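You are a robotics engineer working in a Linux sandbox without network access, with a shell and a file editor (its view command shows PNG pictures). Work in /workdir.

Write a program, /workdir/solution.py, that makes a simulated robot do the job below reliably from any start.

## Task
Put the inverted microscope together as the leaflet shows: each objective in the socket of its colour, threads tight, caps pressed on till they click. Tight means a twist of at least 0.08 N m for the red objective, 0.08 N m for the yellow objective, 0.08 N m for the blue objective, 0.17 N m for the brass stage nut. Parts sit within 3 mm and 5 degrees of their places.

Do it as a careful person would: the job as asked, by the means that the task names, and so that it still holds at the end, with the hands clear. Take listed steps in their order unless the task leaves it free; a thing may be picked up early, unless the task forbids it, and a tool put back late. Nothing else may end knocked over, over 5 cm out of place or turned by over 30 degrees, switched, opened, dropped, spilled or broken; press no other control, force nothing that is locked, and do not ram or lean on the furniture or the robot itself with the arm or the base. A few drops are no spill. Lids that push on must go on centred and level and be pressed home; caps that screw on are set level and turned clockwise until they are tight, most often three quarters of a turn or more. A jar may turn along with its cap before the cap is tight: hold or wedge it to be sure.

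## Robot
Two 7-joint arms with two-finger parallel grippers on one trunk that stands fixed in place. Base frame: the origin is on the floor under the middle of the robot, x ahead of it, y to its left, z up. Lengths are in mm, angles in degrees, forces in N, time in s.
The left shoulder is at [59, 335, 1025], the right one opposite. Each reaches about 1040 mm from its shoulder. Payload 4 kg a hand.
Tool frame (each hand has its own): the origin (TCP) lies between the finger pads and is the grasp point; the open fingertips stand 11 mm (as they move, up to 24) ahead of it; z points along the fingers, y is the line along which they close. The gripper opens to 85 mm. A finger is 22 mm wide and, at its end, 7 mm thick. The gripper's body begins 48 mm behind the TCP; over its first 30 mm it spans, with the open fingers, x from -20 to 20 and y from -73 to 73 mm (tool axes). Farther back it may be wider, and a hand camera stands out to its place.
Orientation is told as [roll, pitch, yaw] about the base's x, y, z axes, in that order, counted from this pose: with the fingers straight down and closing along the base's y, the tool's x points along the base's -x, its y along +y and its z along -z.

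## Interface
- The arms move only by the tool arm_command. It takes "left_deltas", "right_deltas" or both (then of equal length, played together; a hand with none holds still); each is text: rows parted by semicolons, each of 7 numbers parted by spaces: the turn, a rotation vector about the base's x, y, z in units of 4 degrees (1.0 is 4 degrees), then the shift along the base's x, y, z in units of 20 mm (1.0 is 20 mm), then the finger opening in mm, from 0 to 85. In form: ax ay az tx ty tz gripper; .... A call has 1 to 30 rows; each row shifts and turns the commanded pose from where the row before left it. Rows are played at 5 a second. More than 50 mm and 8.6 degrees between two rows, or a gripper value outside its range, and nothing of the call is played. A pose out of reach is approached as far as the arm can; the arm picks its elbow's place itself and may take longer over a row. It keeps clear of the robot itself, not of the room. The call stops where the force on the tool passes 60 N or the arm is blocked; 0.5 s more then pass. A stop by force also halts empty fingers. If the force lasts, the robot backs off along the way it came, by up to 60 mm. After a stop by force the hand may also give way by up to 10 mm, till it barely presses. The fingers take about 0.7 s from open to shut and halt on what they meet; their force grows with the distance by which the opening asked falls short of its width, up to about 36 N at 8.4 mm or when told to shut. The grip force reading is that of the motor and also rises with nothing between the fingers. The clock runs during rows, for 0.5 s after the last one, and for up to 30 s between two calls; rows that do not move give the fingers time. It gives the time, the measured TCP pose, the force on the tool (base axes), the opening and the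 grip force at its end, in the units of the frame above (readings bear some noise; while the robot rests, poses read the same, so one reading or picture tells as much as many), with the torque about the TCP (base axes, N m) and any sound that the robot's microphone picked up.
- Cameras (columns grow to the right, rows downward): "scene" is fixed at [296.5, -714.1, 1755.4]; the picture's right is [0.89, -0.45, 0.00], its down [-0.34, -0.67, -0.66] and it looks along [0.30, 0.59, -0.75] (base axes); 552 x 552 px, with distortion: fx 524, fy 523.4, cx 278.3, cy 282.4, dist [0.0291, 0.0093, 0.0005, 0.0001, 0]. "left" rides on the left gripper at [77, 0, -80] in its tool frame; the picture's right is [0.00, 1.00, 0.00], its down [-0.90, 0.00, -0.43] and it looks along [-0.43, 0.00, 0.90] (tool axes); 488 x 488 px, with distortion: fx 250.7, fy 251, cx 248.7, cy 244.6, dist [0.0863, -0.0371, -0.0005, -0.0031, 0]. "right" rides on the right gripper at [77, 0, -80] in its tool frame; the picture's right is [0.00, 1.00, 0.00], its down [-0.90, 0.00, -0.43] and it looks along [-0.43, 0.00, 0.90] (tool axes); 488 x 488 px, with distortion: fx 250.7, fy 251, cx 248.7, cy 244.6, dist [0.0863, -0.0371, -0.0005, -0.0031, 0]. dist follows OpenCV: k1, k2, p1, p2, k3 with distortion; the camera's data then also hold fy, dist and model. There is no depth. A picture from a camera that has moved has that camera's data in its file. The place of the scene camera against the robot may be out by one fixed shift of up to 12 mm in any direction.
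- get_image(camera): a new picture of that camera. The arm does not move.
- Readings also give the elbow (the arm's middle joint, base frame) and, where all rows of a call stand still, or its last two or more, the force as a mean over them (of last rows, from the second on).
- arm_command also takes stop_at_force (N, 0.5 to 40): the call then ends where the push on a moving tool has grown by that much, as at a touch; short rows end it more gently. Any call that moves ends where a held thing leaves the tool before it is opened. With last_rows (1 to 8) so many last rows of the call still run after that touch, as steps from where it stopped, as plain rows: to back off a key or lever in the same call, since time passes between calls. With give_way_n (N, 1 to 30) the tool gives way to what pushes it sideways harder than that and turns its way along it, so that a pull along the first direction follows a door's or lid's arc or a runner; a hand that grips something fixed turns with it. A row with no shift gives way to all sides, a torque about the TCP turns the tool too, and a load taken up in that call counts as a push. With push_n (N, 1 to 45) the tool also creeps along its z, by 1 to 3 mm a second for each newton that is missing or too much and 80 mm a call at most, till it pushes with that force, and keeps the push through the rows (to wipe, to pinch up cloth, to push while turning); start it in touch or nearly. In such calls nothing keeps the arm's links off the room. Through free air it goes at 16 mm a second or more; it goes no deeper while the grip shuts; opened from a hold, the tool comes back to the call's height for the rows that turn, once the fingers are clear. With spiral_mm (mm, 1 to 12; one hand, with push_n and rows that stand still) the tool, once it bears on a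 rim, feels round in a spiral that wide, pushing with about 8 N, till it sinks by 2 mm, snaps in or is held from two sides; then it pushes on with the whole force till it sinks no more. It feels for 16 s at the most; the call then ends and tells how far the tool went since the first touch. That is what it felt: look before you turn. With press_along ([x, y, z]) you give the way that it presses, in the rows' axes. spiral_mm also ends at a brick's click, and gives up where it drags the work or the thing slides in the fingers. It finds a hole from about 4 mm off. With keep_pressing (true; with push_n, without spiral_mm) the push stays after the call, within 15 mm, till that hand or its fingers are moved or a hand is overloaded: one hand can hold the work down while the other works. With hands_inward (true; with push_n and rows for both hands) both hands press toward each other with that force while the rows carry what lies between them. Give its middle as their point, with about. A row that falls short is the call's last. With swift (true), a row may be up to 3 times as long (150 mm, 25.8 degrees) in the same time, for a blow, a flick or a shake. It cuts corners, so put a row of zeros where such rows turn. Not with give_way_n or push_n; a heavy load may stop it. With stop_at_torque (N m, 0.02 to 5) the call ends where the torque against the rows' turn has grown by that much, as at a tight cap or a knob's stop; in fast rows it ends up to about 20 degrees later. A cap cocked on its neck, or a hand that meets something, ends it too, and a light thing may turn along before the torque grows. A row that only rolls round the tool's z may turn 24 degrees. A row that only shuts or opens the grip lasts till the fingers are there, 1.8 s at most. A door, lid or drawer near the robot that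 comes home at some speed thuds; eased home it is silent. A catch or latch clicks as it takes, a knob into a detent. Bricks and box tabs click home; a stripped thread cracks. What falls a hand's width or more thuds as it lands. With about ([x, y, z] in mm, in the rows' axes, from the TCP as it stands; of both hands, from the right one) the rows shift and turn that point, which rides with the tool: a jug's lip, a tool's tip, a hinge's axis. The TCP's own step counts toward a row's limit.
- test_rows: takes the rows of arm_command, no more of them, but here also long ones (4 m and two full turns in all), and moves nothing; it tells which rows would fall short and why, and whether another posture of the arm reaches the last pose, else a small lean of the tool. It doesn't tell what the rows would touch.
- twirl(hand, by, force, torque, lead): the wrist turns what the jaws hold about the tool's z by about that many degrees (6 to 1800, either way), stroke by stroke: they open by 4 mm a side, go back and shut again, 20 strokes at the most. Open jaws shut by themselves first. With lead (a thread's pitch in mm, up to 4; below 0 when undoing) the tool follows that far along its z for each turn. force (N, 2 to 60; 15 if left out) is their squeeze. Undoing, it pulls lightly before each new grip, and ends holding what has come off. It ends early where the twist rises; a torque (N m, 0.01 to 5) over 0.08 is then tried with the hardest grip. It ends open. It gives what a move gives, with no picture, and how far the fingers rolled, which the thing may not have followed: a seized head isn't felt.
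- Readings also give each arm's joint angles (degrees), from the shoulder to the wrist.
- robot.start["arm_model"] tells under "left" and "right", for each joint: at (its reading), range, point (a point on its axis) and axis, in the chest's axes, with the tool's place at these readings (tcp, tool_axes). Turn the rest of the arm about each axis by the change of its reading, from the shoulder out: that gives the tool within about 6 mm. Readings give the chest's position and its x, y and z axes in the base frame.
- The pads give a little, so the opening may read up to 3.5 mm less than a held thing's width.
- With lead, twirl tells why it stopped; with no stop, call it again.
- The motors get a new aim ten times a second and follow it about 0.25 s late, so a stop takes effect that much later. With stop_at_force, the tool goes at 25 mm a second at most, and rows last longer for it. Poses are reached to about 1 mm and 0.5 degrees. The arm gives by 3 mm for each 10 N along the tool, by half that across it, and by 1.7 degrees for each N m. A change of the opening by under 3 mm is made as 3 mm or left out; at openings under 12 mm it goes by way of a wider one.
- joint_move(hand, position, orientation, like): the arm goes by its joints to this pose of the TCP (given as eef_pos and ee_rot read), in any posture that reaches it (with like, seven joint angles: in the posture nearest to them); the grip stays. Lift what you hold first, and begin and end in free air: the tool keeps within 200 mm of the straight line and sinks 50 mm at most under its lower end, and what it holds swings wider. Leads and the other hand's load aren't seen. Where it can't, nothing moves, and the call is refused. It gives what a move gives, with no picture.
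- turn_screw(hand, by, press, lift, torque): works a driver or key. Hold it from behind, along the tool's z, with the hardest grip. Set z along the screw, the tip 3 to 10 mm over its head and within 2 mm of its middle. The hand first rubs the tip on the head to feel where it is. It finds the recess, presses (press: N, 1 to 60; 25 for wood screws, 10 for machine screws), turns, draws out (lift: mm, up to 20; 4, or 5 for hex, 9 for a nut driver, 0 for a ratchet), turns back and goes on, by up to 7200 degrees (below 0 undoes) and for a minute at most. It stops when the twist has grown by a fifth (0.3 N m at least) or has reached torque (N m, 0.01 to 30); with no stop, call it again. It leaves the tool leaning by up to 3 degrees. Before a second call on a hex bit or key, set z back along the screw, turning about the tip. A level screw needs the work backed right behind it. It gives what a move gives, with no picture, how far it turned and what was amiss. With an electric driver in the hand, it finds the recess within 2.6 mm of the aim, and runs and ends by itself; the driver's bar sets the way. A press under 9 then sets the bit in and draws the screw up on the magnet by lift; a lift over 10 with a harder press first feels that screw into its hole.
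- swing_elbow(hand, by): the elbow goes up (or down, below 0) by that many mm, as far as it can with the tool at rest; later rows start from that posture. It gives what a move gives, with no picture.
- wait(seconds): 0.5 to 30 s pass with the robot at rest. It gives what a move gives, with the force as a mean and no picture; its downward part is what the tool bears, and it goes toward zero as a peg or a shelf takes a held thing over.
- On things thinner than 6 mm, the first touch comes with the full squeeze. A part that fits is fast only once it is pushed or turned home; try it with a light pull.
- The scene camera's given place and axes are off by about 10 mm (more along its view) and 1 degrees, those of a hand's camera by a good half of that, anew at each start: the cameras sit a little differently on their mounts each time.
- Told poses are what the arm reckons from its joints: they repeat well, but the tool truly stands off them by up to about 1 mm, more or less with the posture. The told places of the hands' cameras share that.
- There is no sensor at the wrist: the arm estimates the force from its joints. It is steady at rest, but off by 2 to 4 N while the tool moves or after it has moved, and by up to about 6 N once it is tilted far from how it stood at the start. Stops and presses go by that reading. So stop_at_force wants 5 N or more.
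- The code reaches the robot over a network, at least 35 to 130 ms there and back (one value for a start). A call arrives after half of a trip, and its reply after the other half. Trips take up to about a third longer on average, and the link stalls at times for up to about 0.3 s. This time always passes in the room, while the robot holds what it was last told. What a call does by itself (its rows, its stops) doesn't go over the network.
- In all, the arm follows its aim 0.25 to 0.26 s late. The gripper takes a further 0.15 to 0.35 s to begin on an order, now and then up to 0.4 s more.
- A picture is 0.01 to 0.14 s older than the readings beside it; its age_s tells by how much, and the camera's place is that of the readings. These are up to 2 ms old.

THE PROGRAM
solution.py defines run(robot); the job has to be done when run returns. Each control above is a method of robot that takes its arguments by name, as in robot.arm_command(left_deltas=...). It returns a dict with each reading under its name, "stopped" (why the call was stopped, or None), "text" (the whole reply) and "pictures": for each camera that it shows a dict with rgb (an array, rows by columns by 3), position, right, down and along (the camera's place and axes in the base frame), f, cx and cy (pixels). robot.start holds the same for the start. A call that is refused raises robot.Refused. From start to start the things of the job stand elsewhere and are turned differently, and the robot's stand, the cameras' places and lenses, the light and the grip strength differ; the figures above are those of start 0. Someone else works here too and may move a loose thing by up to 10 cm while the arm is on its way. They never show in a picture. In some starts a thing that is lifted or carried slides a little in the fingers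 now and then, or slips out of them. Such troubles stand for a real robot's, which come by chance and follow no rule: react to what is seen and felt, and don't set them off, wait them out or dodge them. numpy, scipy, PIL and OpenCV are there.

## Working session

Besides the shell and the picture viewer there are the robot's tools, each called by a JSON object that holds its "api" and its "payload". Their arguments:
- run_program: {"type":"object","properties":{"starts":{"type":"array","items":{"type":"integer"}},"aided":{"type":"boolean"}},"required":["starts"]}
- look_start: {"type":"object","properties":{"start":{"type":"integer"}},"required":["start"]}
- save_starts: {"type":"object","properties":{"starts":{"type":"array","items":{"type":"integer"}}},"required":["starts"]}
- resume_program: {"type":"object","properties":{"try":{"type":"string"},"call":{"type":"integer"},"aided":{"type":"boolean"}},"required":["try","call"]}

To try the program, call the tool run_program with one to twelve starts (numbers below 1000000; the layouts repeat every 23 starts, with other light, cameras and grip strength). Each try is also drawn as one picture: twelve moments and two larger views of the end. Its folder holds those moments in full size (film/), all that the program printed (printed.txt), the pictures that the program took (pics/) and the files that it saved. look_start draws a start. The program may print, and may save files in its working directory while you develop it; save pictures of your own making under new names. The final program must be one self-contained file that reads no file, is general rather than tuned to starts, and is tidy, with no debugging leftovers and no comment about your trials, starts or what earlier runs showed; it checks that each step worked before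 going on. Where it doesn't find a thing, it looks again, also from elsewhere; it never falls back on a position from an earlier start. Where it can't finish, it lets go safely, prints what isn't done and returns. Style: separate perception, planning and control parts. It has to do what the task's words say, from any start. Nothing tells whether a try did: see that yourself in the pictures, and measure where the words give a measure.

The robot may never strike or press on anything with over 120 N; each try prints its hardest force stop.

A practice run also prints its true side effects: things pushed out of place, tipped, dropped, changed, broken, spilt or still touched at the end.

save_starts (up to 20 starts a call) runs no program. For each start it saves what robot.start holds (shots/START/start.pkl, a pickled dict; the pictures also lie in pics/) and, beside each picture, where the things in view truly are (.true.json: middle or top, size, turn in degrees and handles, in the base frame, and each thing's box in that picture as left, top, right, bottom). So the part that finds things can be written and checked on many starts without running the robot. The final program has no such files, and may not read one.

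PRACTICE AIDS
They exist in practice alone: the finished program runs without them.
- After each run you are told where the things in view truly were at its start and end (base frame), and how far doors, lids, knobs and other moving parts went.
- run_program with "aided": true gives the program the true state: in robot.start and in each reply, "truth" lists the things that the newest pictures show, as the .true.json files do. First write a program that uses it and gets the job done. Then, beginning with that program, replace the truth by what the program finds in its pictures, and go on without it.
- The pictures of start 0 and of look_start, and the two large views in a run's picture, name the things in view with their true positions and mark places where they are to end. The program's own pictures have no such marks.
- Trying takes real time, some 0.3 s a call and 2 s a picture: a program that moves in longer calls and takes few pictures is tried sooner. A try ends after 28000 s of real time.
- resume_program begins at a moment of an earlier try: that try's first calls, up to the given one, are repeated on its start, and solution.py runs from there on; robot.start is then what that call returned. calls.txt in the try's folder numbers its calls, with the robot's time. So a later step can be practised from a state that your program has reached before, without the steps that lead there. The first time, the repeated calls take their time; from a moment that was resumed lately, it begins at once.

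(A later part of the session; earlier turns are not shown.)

```bash
cd /workdir && cat src/2_perception.py src/3_planning.py
```

```text
# ======================================================================================
# Perception
# ======================================================================================

FLAT = (9, 9, 0.01, 0.01, 0.01, 9)        # how loosely a fit holds a thing that stands on a known level
NUDGE = (0.15, 0.15, 0.01, 0.01, 0.01, 0.05)    # and one whose pose is known well already
SEEN = 0.55                               # share of its outline that a thing has to show


class View:
    """One picture. `mount` corrects the camera's told pose and is shared by all its pictures."""

    def __init__(self, picture, mount, tool=None, opening=OPEN):
        self.mount, self.tool = mount, tool
        self.told = shift(picture["position"])
        axes = np.stack([picture["right"], picture["down"], picture["along"]], 1)
        self.told[:3, :3] = Rotation.from_matrix(axes).as_matrix()
        self.focal = np.array([picture["f"], picture.get("fy", picture["f"])])
        self.centre = np.array([picture["cx"], picture["cy"]])
        self.distortion = picture.get("dist", np.zeros(5))
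        r, g, b = cv2.split(cv2.GaussianBlur(picture["rgb"].astype(np.float32), (0, 0), 0.7))
        self.channels = {LIGHT: 255 * ((r + g + b + 15) / 780) ** 0.75,
                         RED: np.maximum(r - g - 2 * np.maximum(g - b, 0), 0), YELLOW: np.maximum(np.minimum(r, g) - b, 0),
                         GREEN: np.maximum(g - np.maximum(r, b), 0), BLUE: np.maximum(b - r, -10)}
        self.free = np.zeros(r.shape, np.uint8)
        self.free[4:-4, 4:-4] = 1
        if tool is not None:
            for solid in [PALM, *(solid for solid, _ in finger_solids(opening))]:
                corners = self.project(solid.at(tool).surface(15))
                corners = corners[np.abs(corners).max(1) < 2000]
                if len(corners):
                    cv2.fillConvexPoly(self.free, cv2.convexHull(corners.astype(np.int32)), 0)
            self.free = cv2.erode(self.free, np.ones((5, 5), np.uint8))

    @property
    def pose(self):
        return self.told @ twist(self.mount)

    def project(self, points):
        """Pixels of points; those far outside the field of view land far outside the picture."""
        local = apply(inv(self.pose), points)
        x, y = (local[:, :2] / np.maximum(local[:, 2:], 1e-3)).T
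        k1, k2, p1, p2, k3 = self.distortion
        r2 = x * x + y * y
        gain = 1 + r2 * (k1 + r2 * (k2 + r2 * k3))
        bent = np.stack([x * gain + 2 * p1 * x * y + p2 * (r2 + 2 * x * x),
                         y * gain + 2 * p2 * x * y + p1 * (r2 + 2 * y * y)], 1)
        return np.where(r2[:, None] < 2.6, bent * self.focal + self.centre, -9999)

    def shows(self, points):
        column, row = np.clip(np.round(self.project(points)), 0, np.array(self.free.shape[::-1]) - 1).astype(int).T
        return self.free[row, column] > 0

    def sample(self, channel, pixels):
        return np.sign(channel) * cv2.remap(self.channels[abs(channel)], pixels.astype(np.float32), None,
                                            cv2.INTER_CUBIC, borderMode=cv2.BORDER_REPLICATE)


def wall_outline(wall, channel, eye):
    """The two lines along which a cylinder is seen to end."""
    local = apply(inv(wall.pose), eye)
    radius, half = wall.half[1:]
    spread = np.degrees(np.arccos(min(1, radius / max(norm(local[:2]), 1e-6))))
    outs = [apply(turn((bearing(local) + s * spread) * Z), X) for s in (1, -1)]
    lines = join(*(line(o * radius - half * Z, o * radius + half * Z, o, channel, count=6) for o in outs))
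    return lines.at(wall.pose)[:len(lines) if angle(local, Z) > 25 else 0]


def visible_edges(kind, pose, view, screens=()):
    """The edges of a thing that a picture can show, given solids that may be in the way."""
    eye = view.pose[:3, 3]
    edges = join(kind.edges.at(pose), *(wall_outline(w.at(pose), channel, eye) for w, channel in kind.walls))
    sight = unit(edges.point - eye)
    away = (sight * edges.out).sum(1)
    shown = view.shows(edges.point) & np.choose(edges.side + 1, [away < -0.2, True, away > 0.02])
    if screens:
        steps = np.r_[2:30:3, 30:200:8]
        probes = (edges.point[:, None] - sight[:, None] * steps[:, None]).reshape(-1, 3)
        for solid in screens:
            shown &= solid.distance(probes).reshape(len(edges), -1).min(1) > -0.3
    return edges[shown]


def match_edges(edges, view, span):
    """Search across each edge. Gives the pixels found, the search directions and the contrasts."""
    pixels = view.project(edges.point)
    across = unit((view.project(edges.point + 0.1 * edges.along) - pixels)[:, ::-1] * [1, -1])
    across *= np.sign(((view.project(edges.point + 0.1 * edges.out) - pixels) * across).sum(1))[:, None]
    steps = np.arange(-span - 1, span + 1.01, 0.5)
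    profile = np.zeros((len(edges), len(steps)))
    for channel in np.unique(edges.channel):
        own = edges.channel == channel
        profile[own] = view.sample(channel, pixels[own, None] + across[own, None] * steps[:, None])
    fall = profile[:, :-2] - profile[:, 2:]
    before, here, after, steps = fall[:, :-2], fall[:, 1:-1], fall[:, 2:], steps[2:-2]
    peaks = np.where((here >= before) & (here > after), np.maximum(here, 0), 0)
    best = np.arange(len(edges)), (peaks * np.exp(-0.5 * (steps / span) ** 2)).argmax(1)
    fine = 0.25 * (before - after)[best] / np.minimum((before - 2 * here + after)[best], -1e-6)
    return pixels + across * (steps[best[1]] + np.clip(fine, -0.5, 0.5))[:, None], across, peaks[best]


def fit(kind, pose, views, slack, spans=(5, 3, 2, 2), screens=(), frame=None, mount_slack=()):
    """Move a pose until the model's edges lie on those of the pictures.

    `slack` tells how far each of its six freedoms may go, in the axes of `frame` (its own if left
    out). With `mount_slack`, the mount that the views share is fitted along with it.
    """
    frame = pose if frame is None else frame
    stiffness = 1 / np.array([*slack, *mount_slack]) ** 2
    first_mount = views[0].mount.copy()

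    def adopt(values):
        if mount_slack:
            views[0].mount[:] = first_mount + values[6:]
        return about(frame, twist(values[:6])) @ pose

    def misses(values, matches):
        moved = adopt(values)
        return np.concatenate([((view.project(apply(moved, points)) - found) * across).sum(1)
                               for view, points, found, across, _ in matches])

    state = np.zeros(len(stiffness))
    for span in spans:
        now, matches = adopt(state), []
        for view in views:
            edges = visible_edges(kind, now, view, screens)
            matches.append((view, apply(inv(now), edges.point), *match_edges(edges, view, span)))
        trust = np.clip((np.concatenate([m[-1] for m in matches]) - 2) / 8, 0, 1)
        miss = misses(state, matches)
        slope = np.stack([misses(state + 0.01 * e, matches) - miss for e in np.eye(len(state))], 1) / 0.01
        step = np.zeros(len(state))
        for scale in np.geomspace(span, max(0.7, span / 4), 8):
            weight = trust / (1 + ((miss + slope @ step) / scale) ** 2) ** 2
            step = -np.linalg.solve(slope.T @ (slope * weight[:, None]) + np.diag(stiffness),
                                    slope.T @ (weight * miss) + stiffness * state)
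        state += step
    return adopt(state)


def support(kind, pose, views, screens=()):
    """The share of a thing's outline that the pictures bear out; NaN if they cannot show it."""
    shares, channels = [], []
    for view in views:
        edges = visible_edges(kind, pose, view, screens)
        span = np.clip(np.round(1.6 * view.focal[0] / norm(view.pose[:3, 3] - pose[:3, 3])) / 2, 1, 2)
        shares.append(np.clip((match_edges(edges, view, span)[2] - 1.5) / 5, 0, 1))
        channels.append(abs(edges.channel))
    shares, channels = np.concatenate(shares), np.concatenate(channels)
    if len(shares) < 12:
        return np.nan
    by_channel = [shares[channels == c].mean() for c in np.unique(channels) if (channels == c).sum() > 8]
    return (shares.mean() + min([shares.mean(), *by_channel])) / 2


class Chart:
    """The contrast of several pictures, laid out on level planes over a patch of the bench."""

    def __init__(self, views, middle, half, cell=1.5):
        self.views, self.cell = views, cell
        xs, ys = (np.arange(m - h, m + h, cell) for m, h in zip(middle, half))
        self.grid = np.stack(np.meshgrid(xs, ys), -1)
        self.planes = {}

    def plane(self, z, channel):
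        """How the channel falls along x and y at a height, each picture counting alike."""
        if (z, channel) not in self.planes:
            shape = self.grid.shape[:2]
            points = np.c_[self.grid.reshape(-1, 2), np.full(np.prod(shape), z)]
            total, count = np.zeros((2, *shape)), np.zeros(shape)
            for view in self.views:
                shown = view.shows(points).reshape(shape)
                level = view.sample(channel, view.project(points).reshape(*shape, 2))
                fall = -np.array(np.gradient(cv2.GaussianBlur(level, (0, 0), 0.7))[::-1])
                total += shown * fall / (np.hypot(*fall) + 6)
                count += shown
            self.planes[z, channel] = (total / (count + 0.3)).astype(np.float32)
        return self.planes[z, channel]

    def votes(self, edges):
        """For each cell, how well the edges would match if their origin stood over it."""
        cells = np.round(edges.point[:, :2] / self.cell).astype(int)
        half = np.abs(cells).max()
        levels = np.round(edges.point[:, 2])
        votes = np.zeros(self.grid.shape[:2])
        for z, channel in set(zip(levels, edges.channel)):
            own = (levels == z) & (edges.channel == channel)
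            if own.sum() < 12:
                continue
            for axis in (0, 1):
                kernel = np.zeros((2 * half + 1,) * 2, np.float32)
                np.add.at(kernel, (cells[own, 1] + half, cells[own, 0] + half), edges.out[own, axis])
                votes += np.sign(channel) * cv2.filter2D(self.plane(z, abs(channel))[axis], -1, kernel,
                                                         borderType=cv2.BORDER_CONSTANT)
        return votes

    def find(self, kind, level, screens=(), count=5):
        """Likely poses of an upright thing with its foot at a level, as (support, pose), best first.

        `screens` are the solids of other things: it is neither inside nor seen through them.
        """
        headings = np.arange(0, 360 / kind.symmetry, 4) if kind.symmetry else [0]
        votes = np.array([self.votes(kind.edges.at(shift(0, 0, level) @ turn(h * Z))) for h in headings])
        best, found = votes.max(0), []
        middles = np.c_[self.grid.reshape(-1, 2), np.full(best.size, level + kind.height / 2)]
        for solid in screens:
            best[solid.distance(middles).reshape(best.shape) < 6] = -np.inf
        for _ in range(count):
            cell = np.unravel_index(best.argmax(), best.shape)
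            best[norm(self.grid - self.grid[cell], axis=2) < 15] = -np.inf
            pose = shift(*self.grid[cell], level) @ turn(headings[votes[:, cell[0], cell[1]].argmax()] * Z)
            pose = fit(kind, pose, self.views, FLAT, (4, 2, 2))
            found.append((np.nan_to_num(support(kind, pose, self.views, screens)), pose))
        return sorted(found, key=lambda f: -f[0])


def spot_base(view, middle, half):
    """The pose of the microscope's base as one picture has it, or None. The turret's rings give it away."""
    chart = Chart([view], middle, half, 2.5)
    headings = np.arange(-90, 90, 6)
    rings = BASE.edges[BASE.edges.channel > LIGHT]
    votes = np.array([np.min([chart.votes(rings[rings.channel == colour].at(shift(0, 0, BENCH) @ turn(h * Z)))
                              for colour in OBJECTIVES], 0) for h in headings])
    heading, row, column = np.unravel_index(votes.argmax(), votes.shape)
    pose = shift(*chart.grid[row, column], BENCH) @ turn(headings[heading] * Z)
    turret = pose @ shift(0, 0, 76)
    pose = fit(replace(BASE, edges=rings), pose, [view], (9, 9, 3, 0.1, 0.1, 9), (4, 3, 2), frame=turret)
    pose = fit(BASE, pose, [view], (9, 9, 3, 0.5, 0.5, 9), (5, 3, 2, 2), frame=turret)
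    note("spot", support(BASE, pose, [view]), pose[:3, 3], bearing(pose[:, 0]))
    return pose if support(BASE, pose, [view]) > SEEN else None


def fit_mount(views, sightings):
    """Set the mount of a hand's camera so that its sightings of the base agree. Gives the base's pose."""
    marks, mount = BASE.edges.point[::8], views[0].mount
    seen = [view.project(apply(pose, marks)) for view, pose in zip(views, sightings)]

    def misses(values):
        mount[:] = values[:6]
        points = apply(shift(*values[6:8], BENCH) @ turn(values[8] * Z), marks)
        return np.concatenate([np.clip(view.project(points) - pixels, -99, 99).ravel()
                               for view, pixels in zip(views, seen)] + [mount / 5])

    start = np.r_[mount, sightings[0][:2, 3], bearing(sightings[0][:, 0])]
    values = least_squares(misses, start, loss="soft_l1").x
    mount[:] = values[:6]
    pose = shift(*values[6:8], BENCH) @ turn(values[8] * Z)
    return fit(BASE, pose, views, (9, 9, 0.1, 0.01, 0.01, 9), (3, 2, 2), mount_slack=(9, 9, 9, 2, 2, 2))


def track_in_hand(kind, held, before, after):
    """A part's pose in the hand in a later picture, given its pose there in an earlier one."""
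    loose = (2, 0.1, 2, 0.1, 2, 0.1)
    then, now = (inv(view.tool) @ fit(kind, view.tool @ held, [view], loose, spans, frame=view.tool @ shift(0, 0, 15))
                 for view, spans in ((before, (3, 2, 2)), (after, (12, 8, 5, 3, 2, 2))))
    moved = norm(np.subtract(*(after.project(apply(after.tool @ pose, kind.edges.point)) for pose in (then, now))), axis=1)
    note("in hand", moved.mean(), *difference(held, then), *difference(then, now), support(kind, after.tool @ now, [after]))
    return held if np.median(moved) < 0.7 else now @ inv(then) @ held


# ======================================================================================
# Planning
# ======================================================================================

REACH = 720            # how far a wrist is sent from its shoulder
SPIN_STEP = 10         # between the grasps that are tried around a round part
HOVER = 7              # the gap between a part and its partner for the last look


def wrap(degrees):
    return (degrees + 180) % 360 - 180


def pointing(heading, lean):
    """Tool axes: fingers down, camera toward the heading, fingertips leaned the same way."""
    return turn(heading * Z) @ turn(-lean * Y) @ turn(180 * X)


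def wrist(tool):
    return tool[:3, 3] - HAND * tool[:3, 2]


def elbow(side, tool):
    reach = wrist(tool) - SHOULDERS[side]
    along = (UPPER_ARM ** 2 - FOREARM ** 2 + reach @ reach) / (2 * norm(reach))
    up = unit(Z - unit(reach) * unit(reach)[2])
    return SHOULDERS[side] + unit(reach) * along + up * np.sqrt(max(UPPER_ARM ** 2 - along ** 2, 0))


def reachable(side, tool):
    """Whether an arm takes this pose with its elbow up and its wrist away from all limits."""
    reach, forearm = wrist(tool) - SHOULDERS[side], wrist(tool) - elbow(side, tool)
    roll = angle(np.cross(tool[:3, 2], forearm), tool[:3, 1])
    return norm(reach) < REACH + 1 and norm(reach[:2]) > 269 and 12 < angle(forearm, tool[:3, 2]) < 112 and roll < 160


def within_reach(side, tool):
    """The pose shifted level, toward the shoulder or away from it, until the wrist can be there."""
    reach = wrist(tool) - SHOULDERS[side]
    out = np.clip(norm(reach[:2]), 330, np.sqrt(max(REACH ** 2 - reach[2] ** 2, 1)))
    return shift(*(unit(reach[:2]) * out - reach[:2]), 0) @ tool


def gap(points, berths, solids, enough=30):
    """The least distance from points to solids, less the points' berths; at most `enough`."""
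    least = enough
    for solid in solids:
        near = norm(points - solid.pose[:3, 3], axis=1) - berths < norm(solid.half) + least
        if near.any():
            least = min(least, (solid.distance(points[near]) - berths[near]).min())
    return least


def clearance(side, tool, opening, solids, load=np.zeros((0, 3))):
    """The room around the forearm, the hand and its load (points in the tool's frame)."""
    points, berths = hand_points(round(opening))
    forearm = np.linspace(wrist(tool), elbow(side, tool), 8)
    return gap(np.vstack([apply(tool, np.vstack([points, load])), forearm]),
               np.r_[berths, np.zeros(len(load)), np.full(8, 65)], solids)


def sweep(side, a, b):
    """Poses from a to b. The hand turns the way that keeps its camera off the shoulder's side."""
    tilts, headings = [], []
    for tool in (a, b):
        tilt, outward = tip_onto(-Z, tool[:3, 2]), bearing(wrist(tool) - SHOULDERS[side])
        tilts.append(difference(np.eye(4), tilt)[1])
        headings.append(outward + wrap(bearing((inv(tilt) @ tool)[:3, 0]) - outward))
    turning = np.hypot(headings[1] - headings[0], norm(tilts[1] - tilts[0]))
    count = int(max(norm(b[:3, 3] - a[:3, 3]) / 30, turning / 7)) + 1
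    steps = zip(*(np.linspace(*ends, count + 1)[1:] for ends in ((a[:3, 3], b[:3, 3]), tilts, headings)))
    return [shift(position) @ turn(tilt) @ pointing(heading, 0) for position, tilt, heading in steps]


def route(side, start, goal, opening, solids, load):
    """Poses that lead up, across and down at the lowest clear height; None if there is no way."""
    wanted = min(15, *(clearance(side, end, opening, solids, load) - 2 for end in (start, goal)))
    low, high = sorted([start[2, 3], goal[2, 3]])
    for level, retreat in [(low, 0), *itertools.product(np.arange(high, high + 300, 35), (0, 90, 180))]:
        corners = [start, goal]
        if level > low:
            back = [-retreat * unit((end[:3, 3] - SHOULDERS[side]) * [1, 1, 0]) for end in corners]
            corners[1:1] = [within_reach(side, shift(b + (level - end[2, 3]) * Z) @ end)
                            for b, end in zip(back, corners)]
        poses = [pose if reachable(side, pose) else within_reach(side, pose)
                 for a, b in zip(corners, corners[1:]) for pose in sweep(side, a, b)][:-1]
        if all(clearance(side, pose, opening, solids, load) >= wanted for pose in poses):
            return poses + [goal]
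    return None


def viewpoint(side, target, distance, solids, heading=0, lean=25):
    """A tool pose whose camera faces a point from about that far, leaned as far as reach demands."""
    outward = bearing(target - SHOULDERS[side])
    for stretch, more in itertools.product((1, 0.8, 1.3), range(0, 50, 5)):
        axes = pointing(outward, lean + more) @ turn(-heading * Z)
        tool = shift(target - apply(axes @ CAMERA, np.array([0, -0.15, 1]) * distance * stretch)) @ axes
        tool = tool if norm((wrist(tool) - SHOULDERS[side])[:2]) > 330 else within_reach(side, tool)
        if reachable(side, tool) and clearance(side, tool, OPEN, solids) > 20:
            return tool
    return None


def grasp(grip, heading, lean):
    """The tool's pose in a part's frame. The pads' lowest corners come down to the grip's low end."""
    slope, rise = max(np.tan(np.radians(lean)), 1e-6), min((grip.high - grip.low) / 2, 12)
    inset = (min(rise / slope, 2 * PAD * np.hypot(1, slope) - rise * slope) - rise * slope) / 2
    return (shift(grip.x, 0, grip.low) @ turn(heading * Z) @ shift(-inset, 0, 0)
            @ pointing(0, lean) @ shift(PAD, 0, -fingertip(grip.width)))


def raised(tool, part_pose, height):
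    """A tool pose shifted along a part's axis."""
    return shift(height * part_pose[:3, 2]) @ tool


def standoff(side, tool, part_pose, height):
    """Where the hand waits and looks: clear of a part and drawn back along the fingers."""
    return within_reach(side, raised(tool, part_pose, height) @ shift(0, 0, -35))


@dataclass
class Hold:
    """A way to have a part in the hand."""
    side: str
    grasp: np.ndarray        # the tool's pose in the part's frame
    cost: float
    stroke: float = 0        # how far the hand can turn the part clockwise from here


def on_top(kind, hold):
    """The tool's pose in a part's frame with the axes of a hold, and the fingertips' edge on the top's middle."""
    axes = shift(-hold.grasp[:3, 3]) @ hold.grasp
    return shift(0, 0, kind.height) @ axes @ shift(PAD, 0, -fingertip(kind.rim))


def grasps(kind, lean):
    """The grasps on a part, keyed by heading and by the spin that leaves the part looking the same."""
    spins = range(0, 360, 360 // kind.symmetry if kind.symmetry else SPIN_STEP)
    return {(heading, spin): turn(spin * Z) @ grasp(kind.grip, heading, lean)
            for heading in kind.grip.headings for spin in spins}


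def holds(side, pose, options, lift, opening, solids):
    """Those grasps on a part at a pose that the arm reaches, also when lifted, with room to spare."""
    found = {}
    for key, option in options.items():
        tool = pose @ option
        if reachable(side, tool) and reachable(side, raised(tool, pose, lift)):
            room = min(clearance(side, raised(tool, pose, h), opening, solids) for h in (0, lift / 2))
            sideways = abs(wrap(bearing(tool[:3, 0]) - bearing(pose[:3, 3] - SHOULDERS[side])))
            if room > 1:
                found[key] = Hold(side, option, 60 / min(room, 15) + sideways / 25)
    return found


def with_strokes(found):
    """Rate holds by how far they can turn on through the neighbouring ones."""
    for (heading, spin), hold in found.items():
        while hold.stroke < 120 and (heading, (spin - hold.stroke - SPIN_STEP) % 360) in found:
            hold.stroke += SPIN_STEP
    return {key: replace(hold, cost=hold.cost + 1500 / hold.stroke)
            for key, hold in found.items() if hold.stroke >= 30}


def plan_transfer(part, solids):
    """The cheapest pair of matching holds, at the part's pose and at its place; or None."""
    kind, least, best = part.kind, np.inf, None
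    for lean, side in itertools.product(range(5, kind.grip.lean + 1, 5), SHOULDERS):
        if abs(lean - 8) + 8 > least:
            continue
        options = grasps(kind, lean)
        places = holds(side, part.place, options, kind.entry + HOVER + 3, kind.grip.loose, solids)
        if kind.fastening == "screw":
            places = with_strokes(places)
        picks = holds(side, part.pose, options, kind.lift, kind.grip.wide, solids) if places else {}
        for (a, pick), (b, place) in itertools.product(picks.items(), places.items()):
            cost = abs(lean - 8) + pick.cost + place.cost
            if a[0] == b[0] and cost < least:
                least, best = cost, (pick, place)
    return best
```

```bash
cd /workdir && cat src/4_control.py src/5_job.py
```

```text
# ======================================================================================
# Control
# ======================================================================================

LEVEL_TOOL = np.diag([-1.0, 1, -1])        # the tool's axes where its angles read zero
PITCH = 1                                  # of all threads
TIGHT = 0.23                               # N m; a good margin over the tightest that is asked for
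STIFFNESS = 1.25                           # N for each mm that the aim lies beyond a rigid thing


class Setback(Exception):
    """A step went wrong in a way that another attempt may mend."""


class Arm:
    """One arm with its gripper and camera. `aim` follows the pose that the robot was last told."""

    def __init__(self, robot, side):
        self.robot, self.side = robot, side
        self.reading = robot.start
        self.aim, self.opening = self.pose, OPEN
        self.mount = np.zeros(6)

    def read(self, name):
        return np.array(self.reading[f"{self.side}_{name}"], float)

    @property
    def pose(self):
        pose = shift(self.read("eef_pos"))
        pose[:3, :3] = Rotation.from_euler("xyz", self.read("ee_rot"), degrees=True).as_matrix() @ LEVEL_TOOL
        return pose

    @property
    def width(self):
        return float(self.read("gripper_width"))

    @property
    def clicked(self):
        return any(sound in str(self.reading.get("heard")) for sound in ("snap", "click"))

    def look(self):
        picture = self.robot.get_image(camera=self.side)["pictures"][self.side]
        return View(picture, self.mount, self.pose, self.width)

    def play(self, steps, **options):
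        """Go through steps, each a pose or an opening of the jaws. Tells whether the arm was stopped."""
        rows, path = [], [self.aim]
        for step in steps:
            pose, self.opening = (self.aim, step) if np.isscalar(step) else (step, self.opening)
            offset, rotation = difference(self.aim, pose)
            count = int(max(norm(offset) / 48, norm(rotation) / 8.4)) + 1
            numbers = [*(rotation / count / 4), *(offset / count / 20), self.opening]
            rows += [" ".join(f"{number:.4f}" for number in numbers)] * count
            path += between(self.aim, pose, np.linspace(0.1, 1, 10))
            self.aim = pose
        for first in range(0, len(rows), 30):
            options[f"{self.side}_deltas"] = ";".join(rows[first:first + 30])
            self.reading = self.robot.arm_command(**options)
            if self.reading["stopped"] or "push_n" in options:
                marks = apply(self.pose, 50 * np.eye(3))
                on_path = min(path, key=lambda pose: norm(apply(pose, 50 * np.eye(3)) - marks))
                self.aim = on_path if "row's line" in self.reading["text"] else self.pose
                break
        return bool(self.reading["stopped"])

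    def move(self, poses):
        """Go through free air and come to rest."""
        if self.play([*poses, poses[-1]]):
            raise Setback(f"the {self.side} arm was stopped: {self.reading['stopped']}")
        offset, rotation = difference(self.aim, self.pose)
        self.aim, = between(self.aim, self.pose, [1 if norm(offset) > 1.5 or norm(rotation) > 1 else 0.25])
        if norm(offset) > 12 or norm(rotation) > 5:
            raise Setback(f"the {self.side} arm fell short of its aim")

    def line(self, goal, step):
        """Poses on the straight way to a goal."""
        count = int(norm(goal[:3, 3] - self.aim[:3, 3]) / step) + 1
        return between(self.aim, goal, np.arange(1, count + 1) / count)

    def settle(self, goal, axis):
        """Go to a pose, and again until the tool stands well on it across an axis."""
        self.move(self.line(goal, 15))
        for _ in range(4):
            offset, rotation = difference(self.pose, goal)
            if norm(np.cross(offset, axis)) < 0.45 and norm(rotation) < 0.45:
                break
            self.move([shift(2 * axis) @ goal, goal])

    def touch(self, goal, step, force):
        """Go straight toward a pose until the tool meets that force. Tells whether it did."""
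        return self.play(self.line(goal, step), stop_at_force=force)

    def jaws(self, opening):
        self.play([opening])

    def regrip(self, poses, opening):
        if self.play([opening, *poses, poses[-1], 0]):
            raise Setback(f"the {self.side} arm was stopped: {self.reading['stopped']}")

    def feel_for_hole(self, direction, force):
        self.play([self.aim] * 2, push_n=force, spiral_mm=4, press_along=direction.tolist())

    def torque_about(self, frame):
        """The torque on the hand about the z axis of a frame."""
        lever = (self.pose[:3, 3] - frame[:3, 3]) / 1000
        return (self.read("wrist_torque") + np.cross(lever, self.read("ft_force"))) @ frame[:3, 2]

    def unwind(self, goal):
        """Go to a pose by the joints, into the posture that the planning counts on."""
        angles = Rotation.from_matrix(goal[:3, :3] @ LEVEL_TOOL).as_euler("xyz", degrees=True)
        self.reading = self.robot.joint_move(hand=self.side, position=goal[:3, 3].tolist(),
                                             orientation=angles.tolist(), like=[0, 5, 0, 70, 0, 80, 0])
        self.aim = self.pose


def insert(arm, kind, goal, held):
    """Lower a held part along its axis until it bears on its seat or on the start of its fastening."""
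    axis, seated = goal[:3, 2], goal @ inv(held)

    def proud():
        return (arm.pose - seated)[:3, 3] @ axis - kind.travel

    arm.settle(raised(seated, goal, kind.entry + 4), axis)
    arm.touch(raised(seated, goal, kind.travel - 12), 2.5, 6)
    note("insert", proud())
    if proud() > 2:
        arm.feel_for_hole(-axis, 10)
        note("after spiral", proud())


def screw_down(arm, kind, frame, stroke):
    """Turn a held part clockwise about a frame's z axis, stroke by stroke, until it is tight.

    The torque reading is rough, so the thread counts as tight only once it has stopped several
    strokes in a row at their start.
    """
    start, turned, refusals = arm.pose, 0, 0

    def arc(first, last):
        return [about(frame, shift(0, 0, -min((turned + a) / 360 * PITCH, kind.travel)) @ turn(-a * Z)) @ start
                for a in np.linspace(first, last, int(abs(last - first) / 8.3) + 2)[1:]]

    while turned < 360 * (kind.travel / PITCH + 3):
        bearing_down = shift(-2 * frame[:3, 2] * (turned == 0))
        stopped = arm.play([bearing_down @ pose for pose in arc(0, stroke)], stop_at_torque=TIGHT)
        done = max(-difference(start, arm.pose)[1] @ frame[:3, 2], 0.1)
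        refusals = (refusals + 1 if done < 40 else 1) if stopped else 0
        note("stroke", turned, done, stopped, arm.torque_about(frame))
        if refusals >= (3 if turned > 330 * kind.travel / PITCH else 6):
            return
        turned += done
        arm.regrip(arc(done, 0), kind.grip.loose)
    raise Setback("its thread does not get tight")


def press(arm, axis, limit):
    """Push against an axis, harder and harder up to a force, until there is a click. Tells whether there was."""
    start, clicked = arm.pose, False
    for _ in range(8):
        missing = limit - arm.read("ft_force") @ axis
        if clicked or missing < 3 or (start - arm.pose)[:3, 3] @ axis > 8:
            break
        arm.play(arm.line(shift(-min(missing, 10) / STIFFNESS * axis) @ arm.aim, 2.5))
        clicked = arm.clicked
        note("press", (arm.pose - start)[:3, 3] @ axis, arm.read("ft_force") @ axis, clicked)
    arm.play(arm.line(arm.pose, 10))
    return clicked


# ======================================================================================
# The job
# ======================================================================================

REST = {"left": shift(450, 480, 1200) @ pointing(15, 15), "right": shift(450, -480, 1200) @ pointing(-15, 15)}
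ATTEMPTS = 1


class Job:
    """What is known of the bench, and the steps that put the microscope together."""

    def __init__(self, robot):
        self.robot = robot
        self.arms = {side: Arm(robot, side) for side in SHOULDERS}
        self.base, self.parts = leaflet()
        self.stands = []

    # ----- getting about -----

    def solids(self, but=None):
        return [s for thing in [self.base, *self.parts] if thing is not but for s in thing.solids]

    def obstacles(self, but=None):
        return self.solids(but) + self.stands + [s.at(self.base.pose) for s in (BENCH_TOP, BACKDROP)]

    def travel(self, arm, goal, part=None, held=None):
        """Take a hand to a pose around all obstacles; `held` is the pose in it of a carried part."""
        load = np.vstack([s.at(held).surface(12) for s in part.kind.solids]) if part else np.zeros((0, 3))
        poses = route(arm.side, arm.pose, goal, max(arm.opening, arm.width), self.obstacles(part), load)
        if poses is None:
            raise Setback(f"there is no clear way for the {arm.side} hand")
        arm.move(poses)

    def use(self, side):
        """The arm of that side, with the other one out of its way."""
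        for other in self.arms.values():
            if other.side != side and norm((other.pose - REST[other.side])[:3, 3]) > 20:
                self.travel(other, REST[other.side])
        return self.arms.get(side)

    def look_at(self, arm, target, distance, heading=0, lean=25):
        """A list with a picture of a point, or an empty one if the hand cannot get a view of it."""
        tool = viewpoint(arm.side, target, distance, self.obstacles(), heading, lean)
        if tool is None:
            return []
        arm.opening = OPEN
        self.travel(arm, tool)
        return [arm.look()]

    def nearest_arm(self, point):
        return self.use(min(SHOULDERS, key=lambda side: norm(SHOULDERS[side] - point)))

    # ----- finding things -----

    def find_base(self):
        """Get a rough pose of the microscope's base from the scene camera."""
        scene = View(self.robot.get_image(camera="scene")["pictures"]["scene"], np.zeros(6))
        self.base.pose = spot_base(scene, (650, 0), (250, 500))
        if self.base.pose is None:
            raise Setback("the microscope's base is nowhere to be seen")

    def calibrate(self, arm):
        """Learn how a hand's camera sits on its mount, and where the base is, from views of the base."""
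        views, sightings = [], []
        for x, y, heading, lean in ((20, 0, 100, 25), (-10, -100, 45, 30), (-40, 0, 0, 45),
                                    (-10, 100, -45, 30), (20, 0, -100, 25), (60, 0, 0, 20)):
            for view in self.look_at(arm, apply(self.base.pose, (x, y, 90)), 260, heading, lean):
                pose = spot_base(view, self.base.pose[:2, 3], (90, 90))
                if pose is not None:
                    views.append(view)
                    sightings.append(pose)
        if len(views) < 3:
            raise Setback(f"the {arm.side} camera does not make out the microscope's base")
        self.base.pose = fit_mount(views, sightings)
        self.base.views += views

    def survey(self, arm, way):
        """Pictures of the bench to the left (way 1) or right (-1) of the base."""
        spots = ((50, 240 * way, 60 * way), (-70, 310 * way, 0), (50, 380 * way, -60 * way))
        return [view for x, y, heading in spots
                for view in self.look_at(arm, apply(self.base.pose, (x, y, 0)), 340, heading, 20)]

    def recognise(self, chart):
        """Give poses to the parts that lack one, the surest matches first."""
        for bar in (0.75, SEEN):
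            kinds = {part.kind: None for part in self.parts if part.pose is None}
            matches = [(share, pose, kind) for kind in kinds
                       for share, pose in chart.find(kind, BENCH + kind.level, self.solids()) if share > bar]
            for share, pose, kind in sorted(matches, key=lambda match: -match[0]):
                part = next((p for p in self.parts if p.kind is kind and p.pose is None), None)
                if part and gap(apply(pose, [(0, 0, kind.height / 2)]), np.zeros(1), self.solids()) > 6:
                    part.pose = pose
                    note("found", kind.name, share, pose[:3, 3], bearing(pose[:, 0]))

    def take_stock(self):
        """Find the base and all parts."""
        for arm in self.arms.values():
            arm.unwind(REST[arm.side])
        self.find_base()
        self.stands = [UNSEEN.at(self.base.pose)]
        views = []
        for side, way in (("right", -1), ("left", 1)):
            arm = self.use(side)
            self.calibrate(arm)
            views += self.survey(arm, way)
        corners = apply(self.base.pose, list(itertools.product((-230, 210), (-560, 560), [0])))[:, :2]
        chart = Chart(views, corners.mean(0), np.ptp(corners, axis=0) / 2)
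        self.recognise(chart)
        self.stands = [part.kind.stand.at(part.pose) for part in self.parts if part.kind.stand and part.pose is not None]

    def measure(self, arm, thing):
        """Refine the pose of a thing in the microscope by the camera of the hand that will work on it."""
        if not any(view.mount is arm.mount for view in thing.views):
            top = apply(thing.pose, thing.kind.edges.point.mean(0))
            thing.views += self.look_at(arm, top, 170, 30) + self.look_at(arm, top, 170, -30)
        views = [view for view in thing.views if view.mount is arm.mount]
        if views:
            thing.pose = fit(thing.kind, thing.pose, views, FLAT, (4, 2, 2), self.solids(thing))

    # ----- one part -----

    def pick(self, arm, part, hold):
        """Take a part and lift it. Gives its pose in the hand, and a picture of it there."""
        kind = part.kind
        arm.opening = kind.grip.wide
        self.travel(arm, standoff(arm.side, part.pose @ hold.grasp, part.pose, kind.lift))
        views, screens = [arm.look()], self.solids(part)
        part.pose = fit(kind, part.pose, views, FLAT, (7, 4, 2, 2), screens)
        note("close look", support(kind, part.pose, views, screens), part.pose[:3, 3], bearing(part.pose[:, 0]))
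        if not support(kind, part.pose, views, screens) > 0.4:
            raise Setback("it is no longer where it was")
        tool = part.pose @ hold.grasp
        arm.move(arm.line(raised(tool, part.pose, kind.lift), 15))
        if arm.touch(tool, 4, 8):
            raise Setback("the fingers met something on the way down")
        arm.jaws(0)
        note("width", arm.width, kind.grip.width)
        if not -6 < arm.width - kind.grip.width < 4:
            raise Setback("the fingers did not close on it")
        view = arm.look()
        part.pose = fit(kind, part.pose, [view], (0.3, 0.3, 0.01, 0.01, 0.01, 0.3), (5, 3, 2))
        held = inv(arm.pose) @ part.pose
        note("held", *difference(inv(hold.grasp), held), support(kind, part.pose, [view]))
        arm.move(arm.line(raised(tool, part.pose, kind.lift), 8))
        return held, view

    def carry(self, arm, part, goal, held, first_view):
        """Bring a held part over its place. Gives its pose in the hand as it is on arrival."""
        kind = part.kind
        over = raised(goal @ inv(held), goal, kind.entry + HOVER + 3)
        self.travel(arm, within_reach(arm.side, raised(over, goal, 20)), part, held)
        arm.move(arm.line(over, 10))
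        if arm.width < kind.grip.width - 6:
            raise Setback("it slipped out of the fingers")
        view = arm.look()
        held = track_in_hand(kind, held, first_view, view)
        part.pose = arm.pose @ held
        parent = part.parent
        before = parent.pose
        parent.pose = fit(parent.kind, parent.pose, [view], NUDGE, (4, 2, 2), self.solids(parent))
        note("parent nudged", *difference(before, parent.pose))
        return held

    def click(self, arm, part, hold):
        """Press a held cap home: in the grip as far as that holds, then with the fingertips on its top."""
        kind, axis = part.kind, part.pose[:3, 2]
        if press(arm, axis, 0.7 * arm.read("finger_force")):
            return
        arm.jaws(kind.grip.loose)
        tool = part.pose @ on_top(kind, hold)
        arm.move(arm.line(raised(arm.pose, part.pose, kind.height - kind.grip.low + 8), 8))
        arm.jaws(kind.rim)
        arm.settle(raised(tool, part.pose, kind.travel + 5), axis)
        arm.touch(raised(tool, part.pose, -10), 2.5, 6)
        clicked = arm.clicked or press(arm, axis, 54)
        arm.move(arm.line(raised(tool, part.pose, 8), 8))
        if not clicked:
            raise Setback("it did not click")

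    def let_go(self, arm, part):
        arm.jaws(part.kind.grip.loose)
        tool = arm.pose
        arm.move([*arm.line(within_reach(arm.side, raised(tool, part.pose, part.kind.lift)), 8),
                  standoff(arm.side, tool, part.pose, part.kind.lift)])

    def inspect(self, arm, part):
        """See that a part sits in its place."""
        part.views = [arm.look()]
        before = part.pose
        part.pose = fit(part.kind, part.pose, part.views, FLAT, screens=self.solids(part))
        note("inspect", support(part.kind, part.pose, part.views, self.solids(part)), *difference(before, part.pose))

    def install(self, part):
        kind = part.kind
        if part.pose is None:
            raise Setback("it is nowhere to be seen")
        plan = plan_transfer(part, self.obstacles(part))
        if plan is None:
            raise Setback("no grasp takes it to its place")
        pick, place = plan
        note("plan", pick.side, angle(pick.grasp[:3, 2], -Z), bearing((part.pose @ pick.grasp)[:, 0]), bearing((part.place @ place.grasp)[:, 0]), place.stroke)
        arm, spin = self.use(pick.side), place.grasp @ inv(pick.grasp)
        self.measure(arm, part.parent)
        held, view = self.pick(arm, part, pick)
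        held = self.carry(arm, part, part.place @ spin, held, view)
        goal = part.place @ spin
        insert(arm, kind, goal, held)
        note("off", *difference(goal, arm.pose @ held))
        if kind.fastening == "screw":
            screw_down(arm, kind, shift((arm.pose @ held - goal)[:3, 3]) @ goal, place.stroke)
        part.pose = goal
        if kind.fastening == "click" and not arm.clicked:
            self.click(arm, part, place)
        self.let_go(arm, part)
        self.inspect(arm, part)
        part.done = True

    def assemble(self):
        self.take_stock()
        for part in self.parts:
            self.install(part)
        self.use(None)


def run(robot):
    Job(robot).assemble()
```

```bash
cd /workdir && cat dev/hook.py dev/mk.sh dev/ed.py dev/vz.py dev/t4.py; cat dev/t7.py
```

```text
# ---------------------------------------------------------------- development harness
import pickle, time, traceback, os, copy
np.set_printoptions(precision=2, suppress=True, linewidth=200)
def note(*a):
    print('  ', *[('%.2f' % v if isinstance(v, (float, np.floating)) else v) for v in a])
class Spy:
    def __init__(s, robot):
        s.r = robot; s.start = robot.start; s.Refused = robot.Refused; s.n = 0; s.pics = []; s.log = []; s.last = robot.start; s.tag = ''; s.truth = None
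    def __getattr__(s, name):
        def call(**kw):
            s.n += 1
            o = getattr(s.r, name)(**kw)
            if name == 'get_image':
                p = o['pictures'][kw['camera']]
                s.pics.append(dict(p, cam=kw['camera'], n=s.n, tag=s.tag, truth=o.get('truth'), state={k: v for k, v in s.last.items() if k not in ('pictures', 'text')}))
                s.truth = o.get('truth'); s.log.append('%d picture %s' % (s.n, kw['camera']))
            else:
                s.last = o; h = kw.get('hand') or ('right' if 'right_deltas' in kw else 'left')
                ex = {k: v for k, v in o.items() if not k.startswith(('left', 'right', 'chest', 'stops so')) and k not in ('text', 't', 'truth', 'pictures') and v is not None}
                s.log.append(' '.join(map(str, [s.n, o['t'], h[0], kw.get(h + '_deltas', '').count(';') + 1, {k: v for k, v in kw.items() if 'deltas' not in k and k not in ('position', 'orientation', 'like', 'press_along')} or '', o[h + '_eef_pos'], o[h + '_ee_rot'], 'F', o[h + '_ft_force'], 'T', o[h + '_wrist_torque'], 'w', o[h + '_gripper_width'], o[h + '_finger_force'], 'q', [int(v) for v in o[h + '_joint angles']], ex or ''])).replace(', ', ','))
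                snd = {k: v for k, v in ex.items() if k != 'stopped' and 'as much as was asked' not in str(v) and 'torque grew' not in str(v)}
                if snd: print('     !', s.n, str(snd)[:300])
            return o
        return call
_vi = View.__init__
def _init(s, picture, mount, tool=None, opening=OPEN):
    _vi(s, picture, mount, tool, opening); s.args = (dict(picture), tool, opening)
View.__init__ = _init
def dump(job):
    side = lambda v: [a.side for a in job.arms.values() if a.mount is v.mount][0]
    return dict(n=job.robot.n, arms={k: (a.aim.copy(), a.opening, a.mount.copy(), {x: y for x, y in a.reading.items() if x != 'pictures'}) for k, a in job.arms.items()},
                things=[(copy.copy(t.pose), t.done, [(side(v), v.args) for v in t.views]) for t in [job.base, *job.parts]],
                stands=[(s.pose, s.half, s.round) for s in job.stands])
def restore(job, d):
    for k, (aim, op, m, rd) in d['arms'].items():
        a = job.arms[k]; a.aim, a.opening, a.reading = aim, op, rd; a.mount[:] = m
    for t, (pose, done, vs) in zip([job.base, *job.parts], d['things']):
        t.pose, t.done, t.views = pose, done, [View(a[0], job.arms[s].mount, *a[1:]) for s, a in vs]
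    job.stands = [Solid(*s) for s in d['stands']]
    job.robot.n = d['n']
RESUME = None; LAST = 99; SKIP = ()
_run, _install, _stock = run, Job.install, Job.take_stock
STATES = {}
class Enough(BaseException): pass
def install(job, part):
    i = job.parts.index(part)
    if part.done: return
    STATES.setdefault(i, dump(job)); STATES[('call', job.robot.n)] = dump(job)
    if i > LAST: raise Enough
    if i in SKIP: part.done = True; return
    job.robot.tag = '%d %s' % (i, part.kind.name); job.robot.log.append('== ' + job.robot.tag)
    print('==', i, part.kind.name, 'call', job.robot.n, 't', job.robot.last.get('t'), 'real', int(time.time() - T0))
    _install(job, part)
    T = [t for t in job.robot.truth or [] if t['name'] == part.kind.name]
    if T:
        c = apply(part.pose, (0, 0, part.kind.height / 2)); t = min(T, key=lambda t: norm(c - t['centre']))
        print('   TRUTH', t['centre'], t['foot_top_z'], 'tilt', t['tilt'], 'yaw', t['yaw'], 'mine', c, part.pose[2, 3].round(1))
def stock(job):
    if RESUME: restore(job, RESUME)
    else:
        _stock(job); print('mounts', [a.mount for a in job.arms.values()], job.base.pose[:3, 3], bearing(job.base.pose[:, 0]))
Job.install, Job.take_stock = install, stock
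def run(robot):
    global T0
    T0 = time.time(); spy = Spy(robot)
    try: _run(spy)
    except Enough: pass
    except Exception: print("\n".join(l for l in traceback.format_exc().split("\n") if "^^" not in l)[-420:])
    finally:
        print('END t', spy.last.get('t'), 'real', int(time.time() - T0), 'cpu', int(time.process_time()), 'calls', spy.n, 'pics', len(spy.pics))
        pickle.dump((spy.pics, STATES), open('all.pkl', 'wb')); open('log.txt', 'w').write('\n'.join(spy.log) + '\n')
def press_all():
    global insert
    _ins = insert
    def insert(arm, kind, goal, held):
        r = _ins(arm, kind, goal, held)
        if kind.fastening == 'set' and kind not in (DISH, PLATE): press(arm, goal[:3, 2], 22)
        return r
#!/bin/bash
# usage: mk.sh [final] | mk.sh [run part_index|- [python lines]]
cd /workdir; cat src/*.py dev/hook.py > dev/sol.py
if [ "$1" = final ]; then cat src/*.py | grep -v '^ *note(' > solution.py; exit; fi
cp dev/sol.py solution.py
if [ -n "$1" ] && [ "$1" != - ]; then python - $1 $2 <<'P' >> solution.py
import sys,pickle,glob,base64,zlib
k=sys.argv[2];k=('call',int(k[1:])) if k[0]=='c' else int(k)
f=glob.glob('runs/%s*/all.pkl'%sys.argv[1])[0];d=pickle.load(open(f,'rb'))[1][k]
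print('RESUME = pickle.loads(__import__("zlib").decompress(__import__("base64").b64decode(%r)))'%base64.b64encode(zlib.compress(pickle.dumps(d))))
print(f,'resume at call',d['n'],file=sys.stderr)
P
fi
echo "$3" >> solution.py; ls -la solution.py
def sub(f,a,b):
    f='/workdir/src/'+{'h':'0_head','m':'1_models','p':'2_perception','l':'3_planning','c':'4_control','j':'5_job'}[f]+'.py' if len(f)==1 else f
    s=open(f).read();assert s.count(a)==1,(f,a,s.count(a));open(f,'w').write(s.replace(a,b))
import util,pickle,time,glob,sys
from sol import *
from util import sheet
def mkview(p,m):
    h=p['cam']
    if h=='scene': v=View(p,np.zeros(6))
    else:
        T=shift(p['state'][h+'_eef_pos']);T[:3,:3]=util.rpy2R(p['state'][h+'_ee_rot']);v=View(p,m[h],T,p['state'][h+'_gripper_width'])
    v.p=p;return v
def loadrun(r):
    P,S=pickle.load(open(glob.glob(f'/workdir/runs/{r}*/all.pkl')[0],'rb'))
    m={h:(list(S.values())[-1]['arms'][h][2] if S else np.zeros(6)) for h in('left','right')}
    class L(dict):
        def __missing__(s,n): return mkview([p for p in P if p['n']==n][0],m)
    return P,S,L()
def crop(v,c,half,kind=None,pose=None,size=400,gam=.8,screens=(),solids=()):
    q=v.project(np.array([c],float))[0];h=half*v.focal[0]/apply(inv(v.pose),c)[2];k=size/(2*h)
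    im=cv2.warpAffine(v.p['rgb'],np.array([[k,0,size/2-k*q[0]],[0,k,size/2-k*q[1]]]),(size,size),flags=cv2.INTER_CUBIC)
    im=(255*(im/255.)**gam).astype('uint8')
    def dots(X,col):
        for u,cl in zip((v.project(X)-q)*k+size/2,col):
            if np.abs(u).max()<5000: cv2.circle(im,(int(u[0]*16),int(u[1]*16)),20,cl,-1,cv2.LINE_AA,4)
    if kind:
        E=visible_edges(kind,pose,v,screens)
        if len(E): dots(E.point,[(0,255,0) if g>4 else (255,0,255) for g in match_edges(E,v,1.5)[2]])
    for s in solids: X=s.surface(8);dots(X,[(255,160,0)]*len(X))
    return im
def old():
    P=util.load('004');M,B=pickle.load(open('m004c.pkl','rb'));return P,(lambda i:mkview(P[i],M))
def tune(edge_fn,x0,poses,views,span=3):
    """fit free numbers of an edge model; poses: one per view"""
    x=np.array(x0,float)
    for sp in (span,2,2,1.5):
        M=[]
        for p,v in zip(poses,views):
            E=edge_fn(*x).at(p);away=(unit(E.point-v.pose[:3,3])*E.out).sum(1)
            ok=v.shows(E.point)&np.choose(E.side+1,[away<-.2,True,away>.02]);f,a,g=match_edges(E,v,sp);M.append((p,v,f,a,ok&(g>4)))
        res=lambda x:np.concatenate([((v.project(edge_fn(*x).at(p).point)-f)*a).sum(1)[ok] for p,v,f,a,ok in M])
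        x=least_squares(res,x,loss='cauchy',f_scale=.5).x
    print('tune',x,len(res(x)),np.median(np.abs(res(x))).round(2));return x
import pickle,time,sys
from sol import *
L=pickle.load(open('layouts.pkl','rb'))
def world(s):
    o,y,T=L[s];base,parts=leaflet();base.pose=shift(o)@turn(y*Z);T=list(T)
    for p in parts:
        t=next((t for t in T if t['name']==p.kind.name),None)
        if t is None:
            d={'red cap':(-110,-290),'lamp house':(70,-420)}.get(p.kind.name)
            if d: p.pose=base.pose@shift(*d,0)
            continue
        T.remove(t);p.pose=shift(*t['centre'][:2],t['foot_top_z'][0])@turn((t['yaw']+90)*Z)@shift({'binocular head':15.7,'lamp pillar':57}.get(t['name'],0),0,0)
    return base,parts
if __name__=='__main__':
  for s in map(int,sys.argv[1:]):
    base,parts=world(s);out=[];t0=time.time()
    for p in parts:
        if p.pose is not None:
            sol=[x for q in [base,*parts] if q is not p for x in q.solids]+[BENCH_TOP.at(base.pose),BACKDROP.at(base.pose)]
            r=plan_transfer(p,sol)
            n=''.join(w[:2] for w in p.kind.name.split()[-2:])
            out.append(n+':NONE' if r is None else '%s:%s%d/%d%s'%(n,r[0].side[0].upper(),round(angle(r[0].tool[:3,2],-Z)),r[0].cost+r[1].cost,'/%d'%r[1].stroke if r[1].stroke else ''))
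        p.pose=p.place;p.done=True
    print(s,' '.join(out),round(time.time()-t0))
from vz import *
P,V=old();vs=[V(i) for i in range(17,25)]
p=fit(PLATE,shift(680.3,238.5,914.2)@turn(-15.7*Z),vs,FLAT);print(p[:3,3],bearing(p[:,0]))
def ribs(xi,xo,y,z):
    E=[]
    for s in(1,-1):
        E+=[line((s*xi,-y,z),(s*xi,y,z),-s*X,-LIGHT,FAR),line((s*xi,-y,7),(s*xi,y,7),-s*X,-LIGHT,NEAR)]
        for t in(1,-1):E+=[line((s*xi,t*y,z),(s*xo,t*y,z),t*Y,-LIGHT,FAR,4),line((s*xi,t*y,7),(s*xo,t*y,7),t*Y,-LIGHT,NEAR,4)]
    return join(*E)
tune(lambda xi,y,z:ribs(xi,54,y,z),[46,45,22],[p]*8,vs)
tune(lambda x,y,z,r,yy:join(circle(r,z,-LIGHT,ANY,x,y),circle(3.5,z,-LIGHT,ANY,x,y+yy),circle(3.5,z,-LIGHT,ANY,x,y-yy)),[0,0,7,19.85,70],[p]*8,vs)
def part(r,i,N):
    P,S,V=loadrun(r);k=leaflet()[1][i].kind;vs=[V[n] for n in N];p=fit(k,S[i]['things'][i+1][0],vs,FLAT);return [p]*len(vs),vs
P,S,W=loadrun('012_start2');print([(p['n'],p['tag'][:2]) for p in P if p['tag']])
def allv(k,c,I):
    vs=[V(i) for i in I];vs=[v for v in vs if v.shows(np.array([[*c,910]]))[0] and norm(v.pose[:3,3]-[*c,910])<330];p=fit(k,shift(*c,900),vs,FLAT);vs=[v for v in vs if support(k,p,[v])>.8];print(k.name,len(vs));return [p]*len(vs),vs
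a=allv(RING,(758,406),range(25));tune(lambda x,y,r,z,z0,ri,zi,zb:join(circle(r,z,BLUE,FAR,x,y),circle(r,z0,BLUE,NEAR,x,y),circle(ri,zi,-BLUE,NEAR,x,y),circle(ri,zb,-BLUE,FAR,x,y)),[0,0,26,15.7,4,11.7,12,0],*a)
a=allv(CAP,(485.7,-284.1),range(25,58));tune(lambda x,y,r,z,z0:join(circle(r,z,RED,FAR,x,y),circle(r,z0,RED,NEAR,x,y)),[0,0,15.2,13,0],*a)
a=allv(FILTER,(500.3,-455.3),range(25,58));tune(lambda x,y,r,z,z0:join(circle(r,z,GREEN,FAR,x,y),circle(r,z0,GREEN,NEAR,x,y)),[0,0,16,13,0],*a)
a=allv(LAMP,(615.2,-431),range(25,58));tune(lambda x,y,r,z:circle(r,z,LIGHT,ANY,x,y),[0,0,25,45.3],*a)
a=allv(EYECUP,(513.1,-371.5),range(25,58));tune(lambda x,y,r,z,ri,zi:join(circle(r,z,LIGHT,ANY,x,y),circle(ri,zi,-LIGHT,ANY,x,y)),[0,0,17.5,14.6,13.4,13.6],*a)
ims=[]
for k,c in((LAMP,(615.2,-431)),(EYECUP,(513.1,-371.5)),(CONDENSER,(664.3,-305))):
    ps,vs=allv(k,c,range(25,58));vs.sort(key=lambda v:norm(v.pose[:3,3]-ps[0][:3,3]));ims+=[crop(v,apply(ps[0],(0,0,k.height*.7)),k.radius*1.7,k,ps[0],300) for v in vs[:5]]
sheet(ims,5,'a')
```

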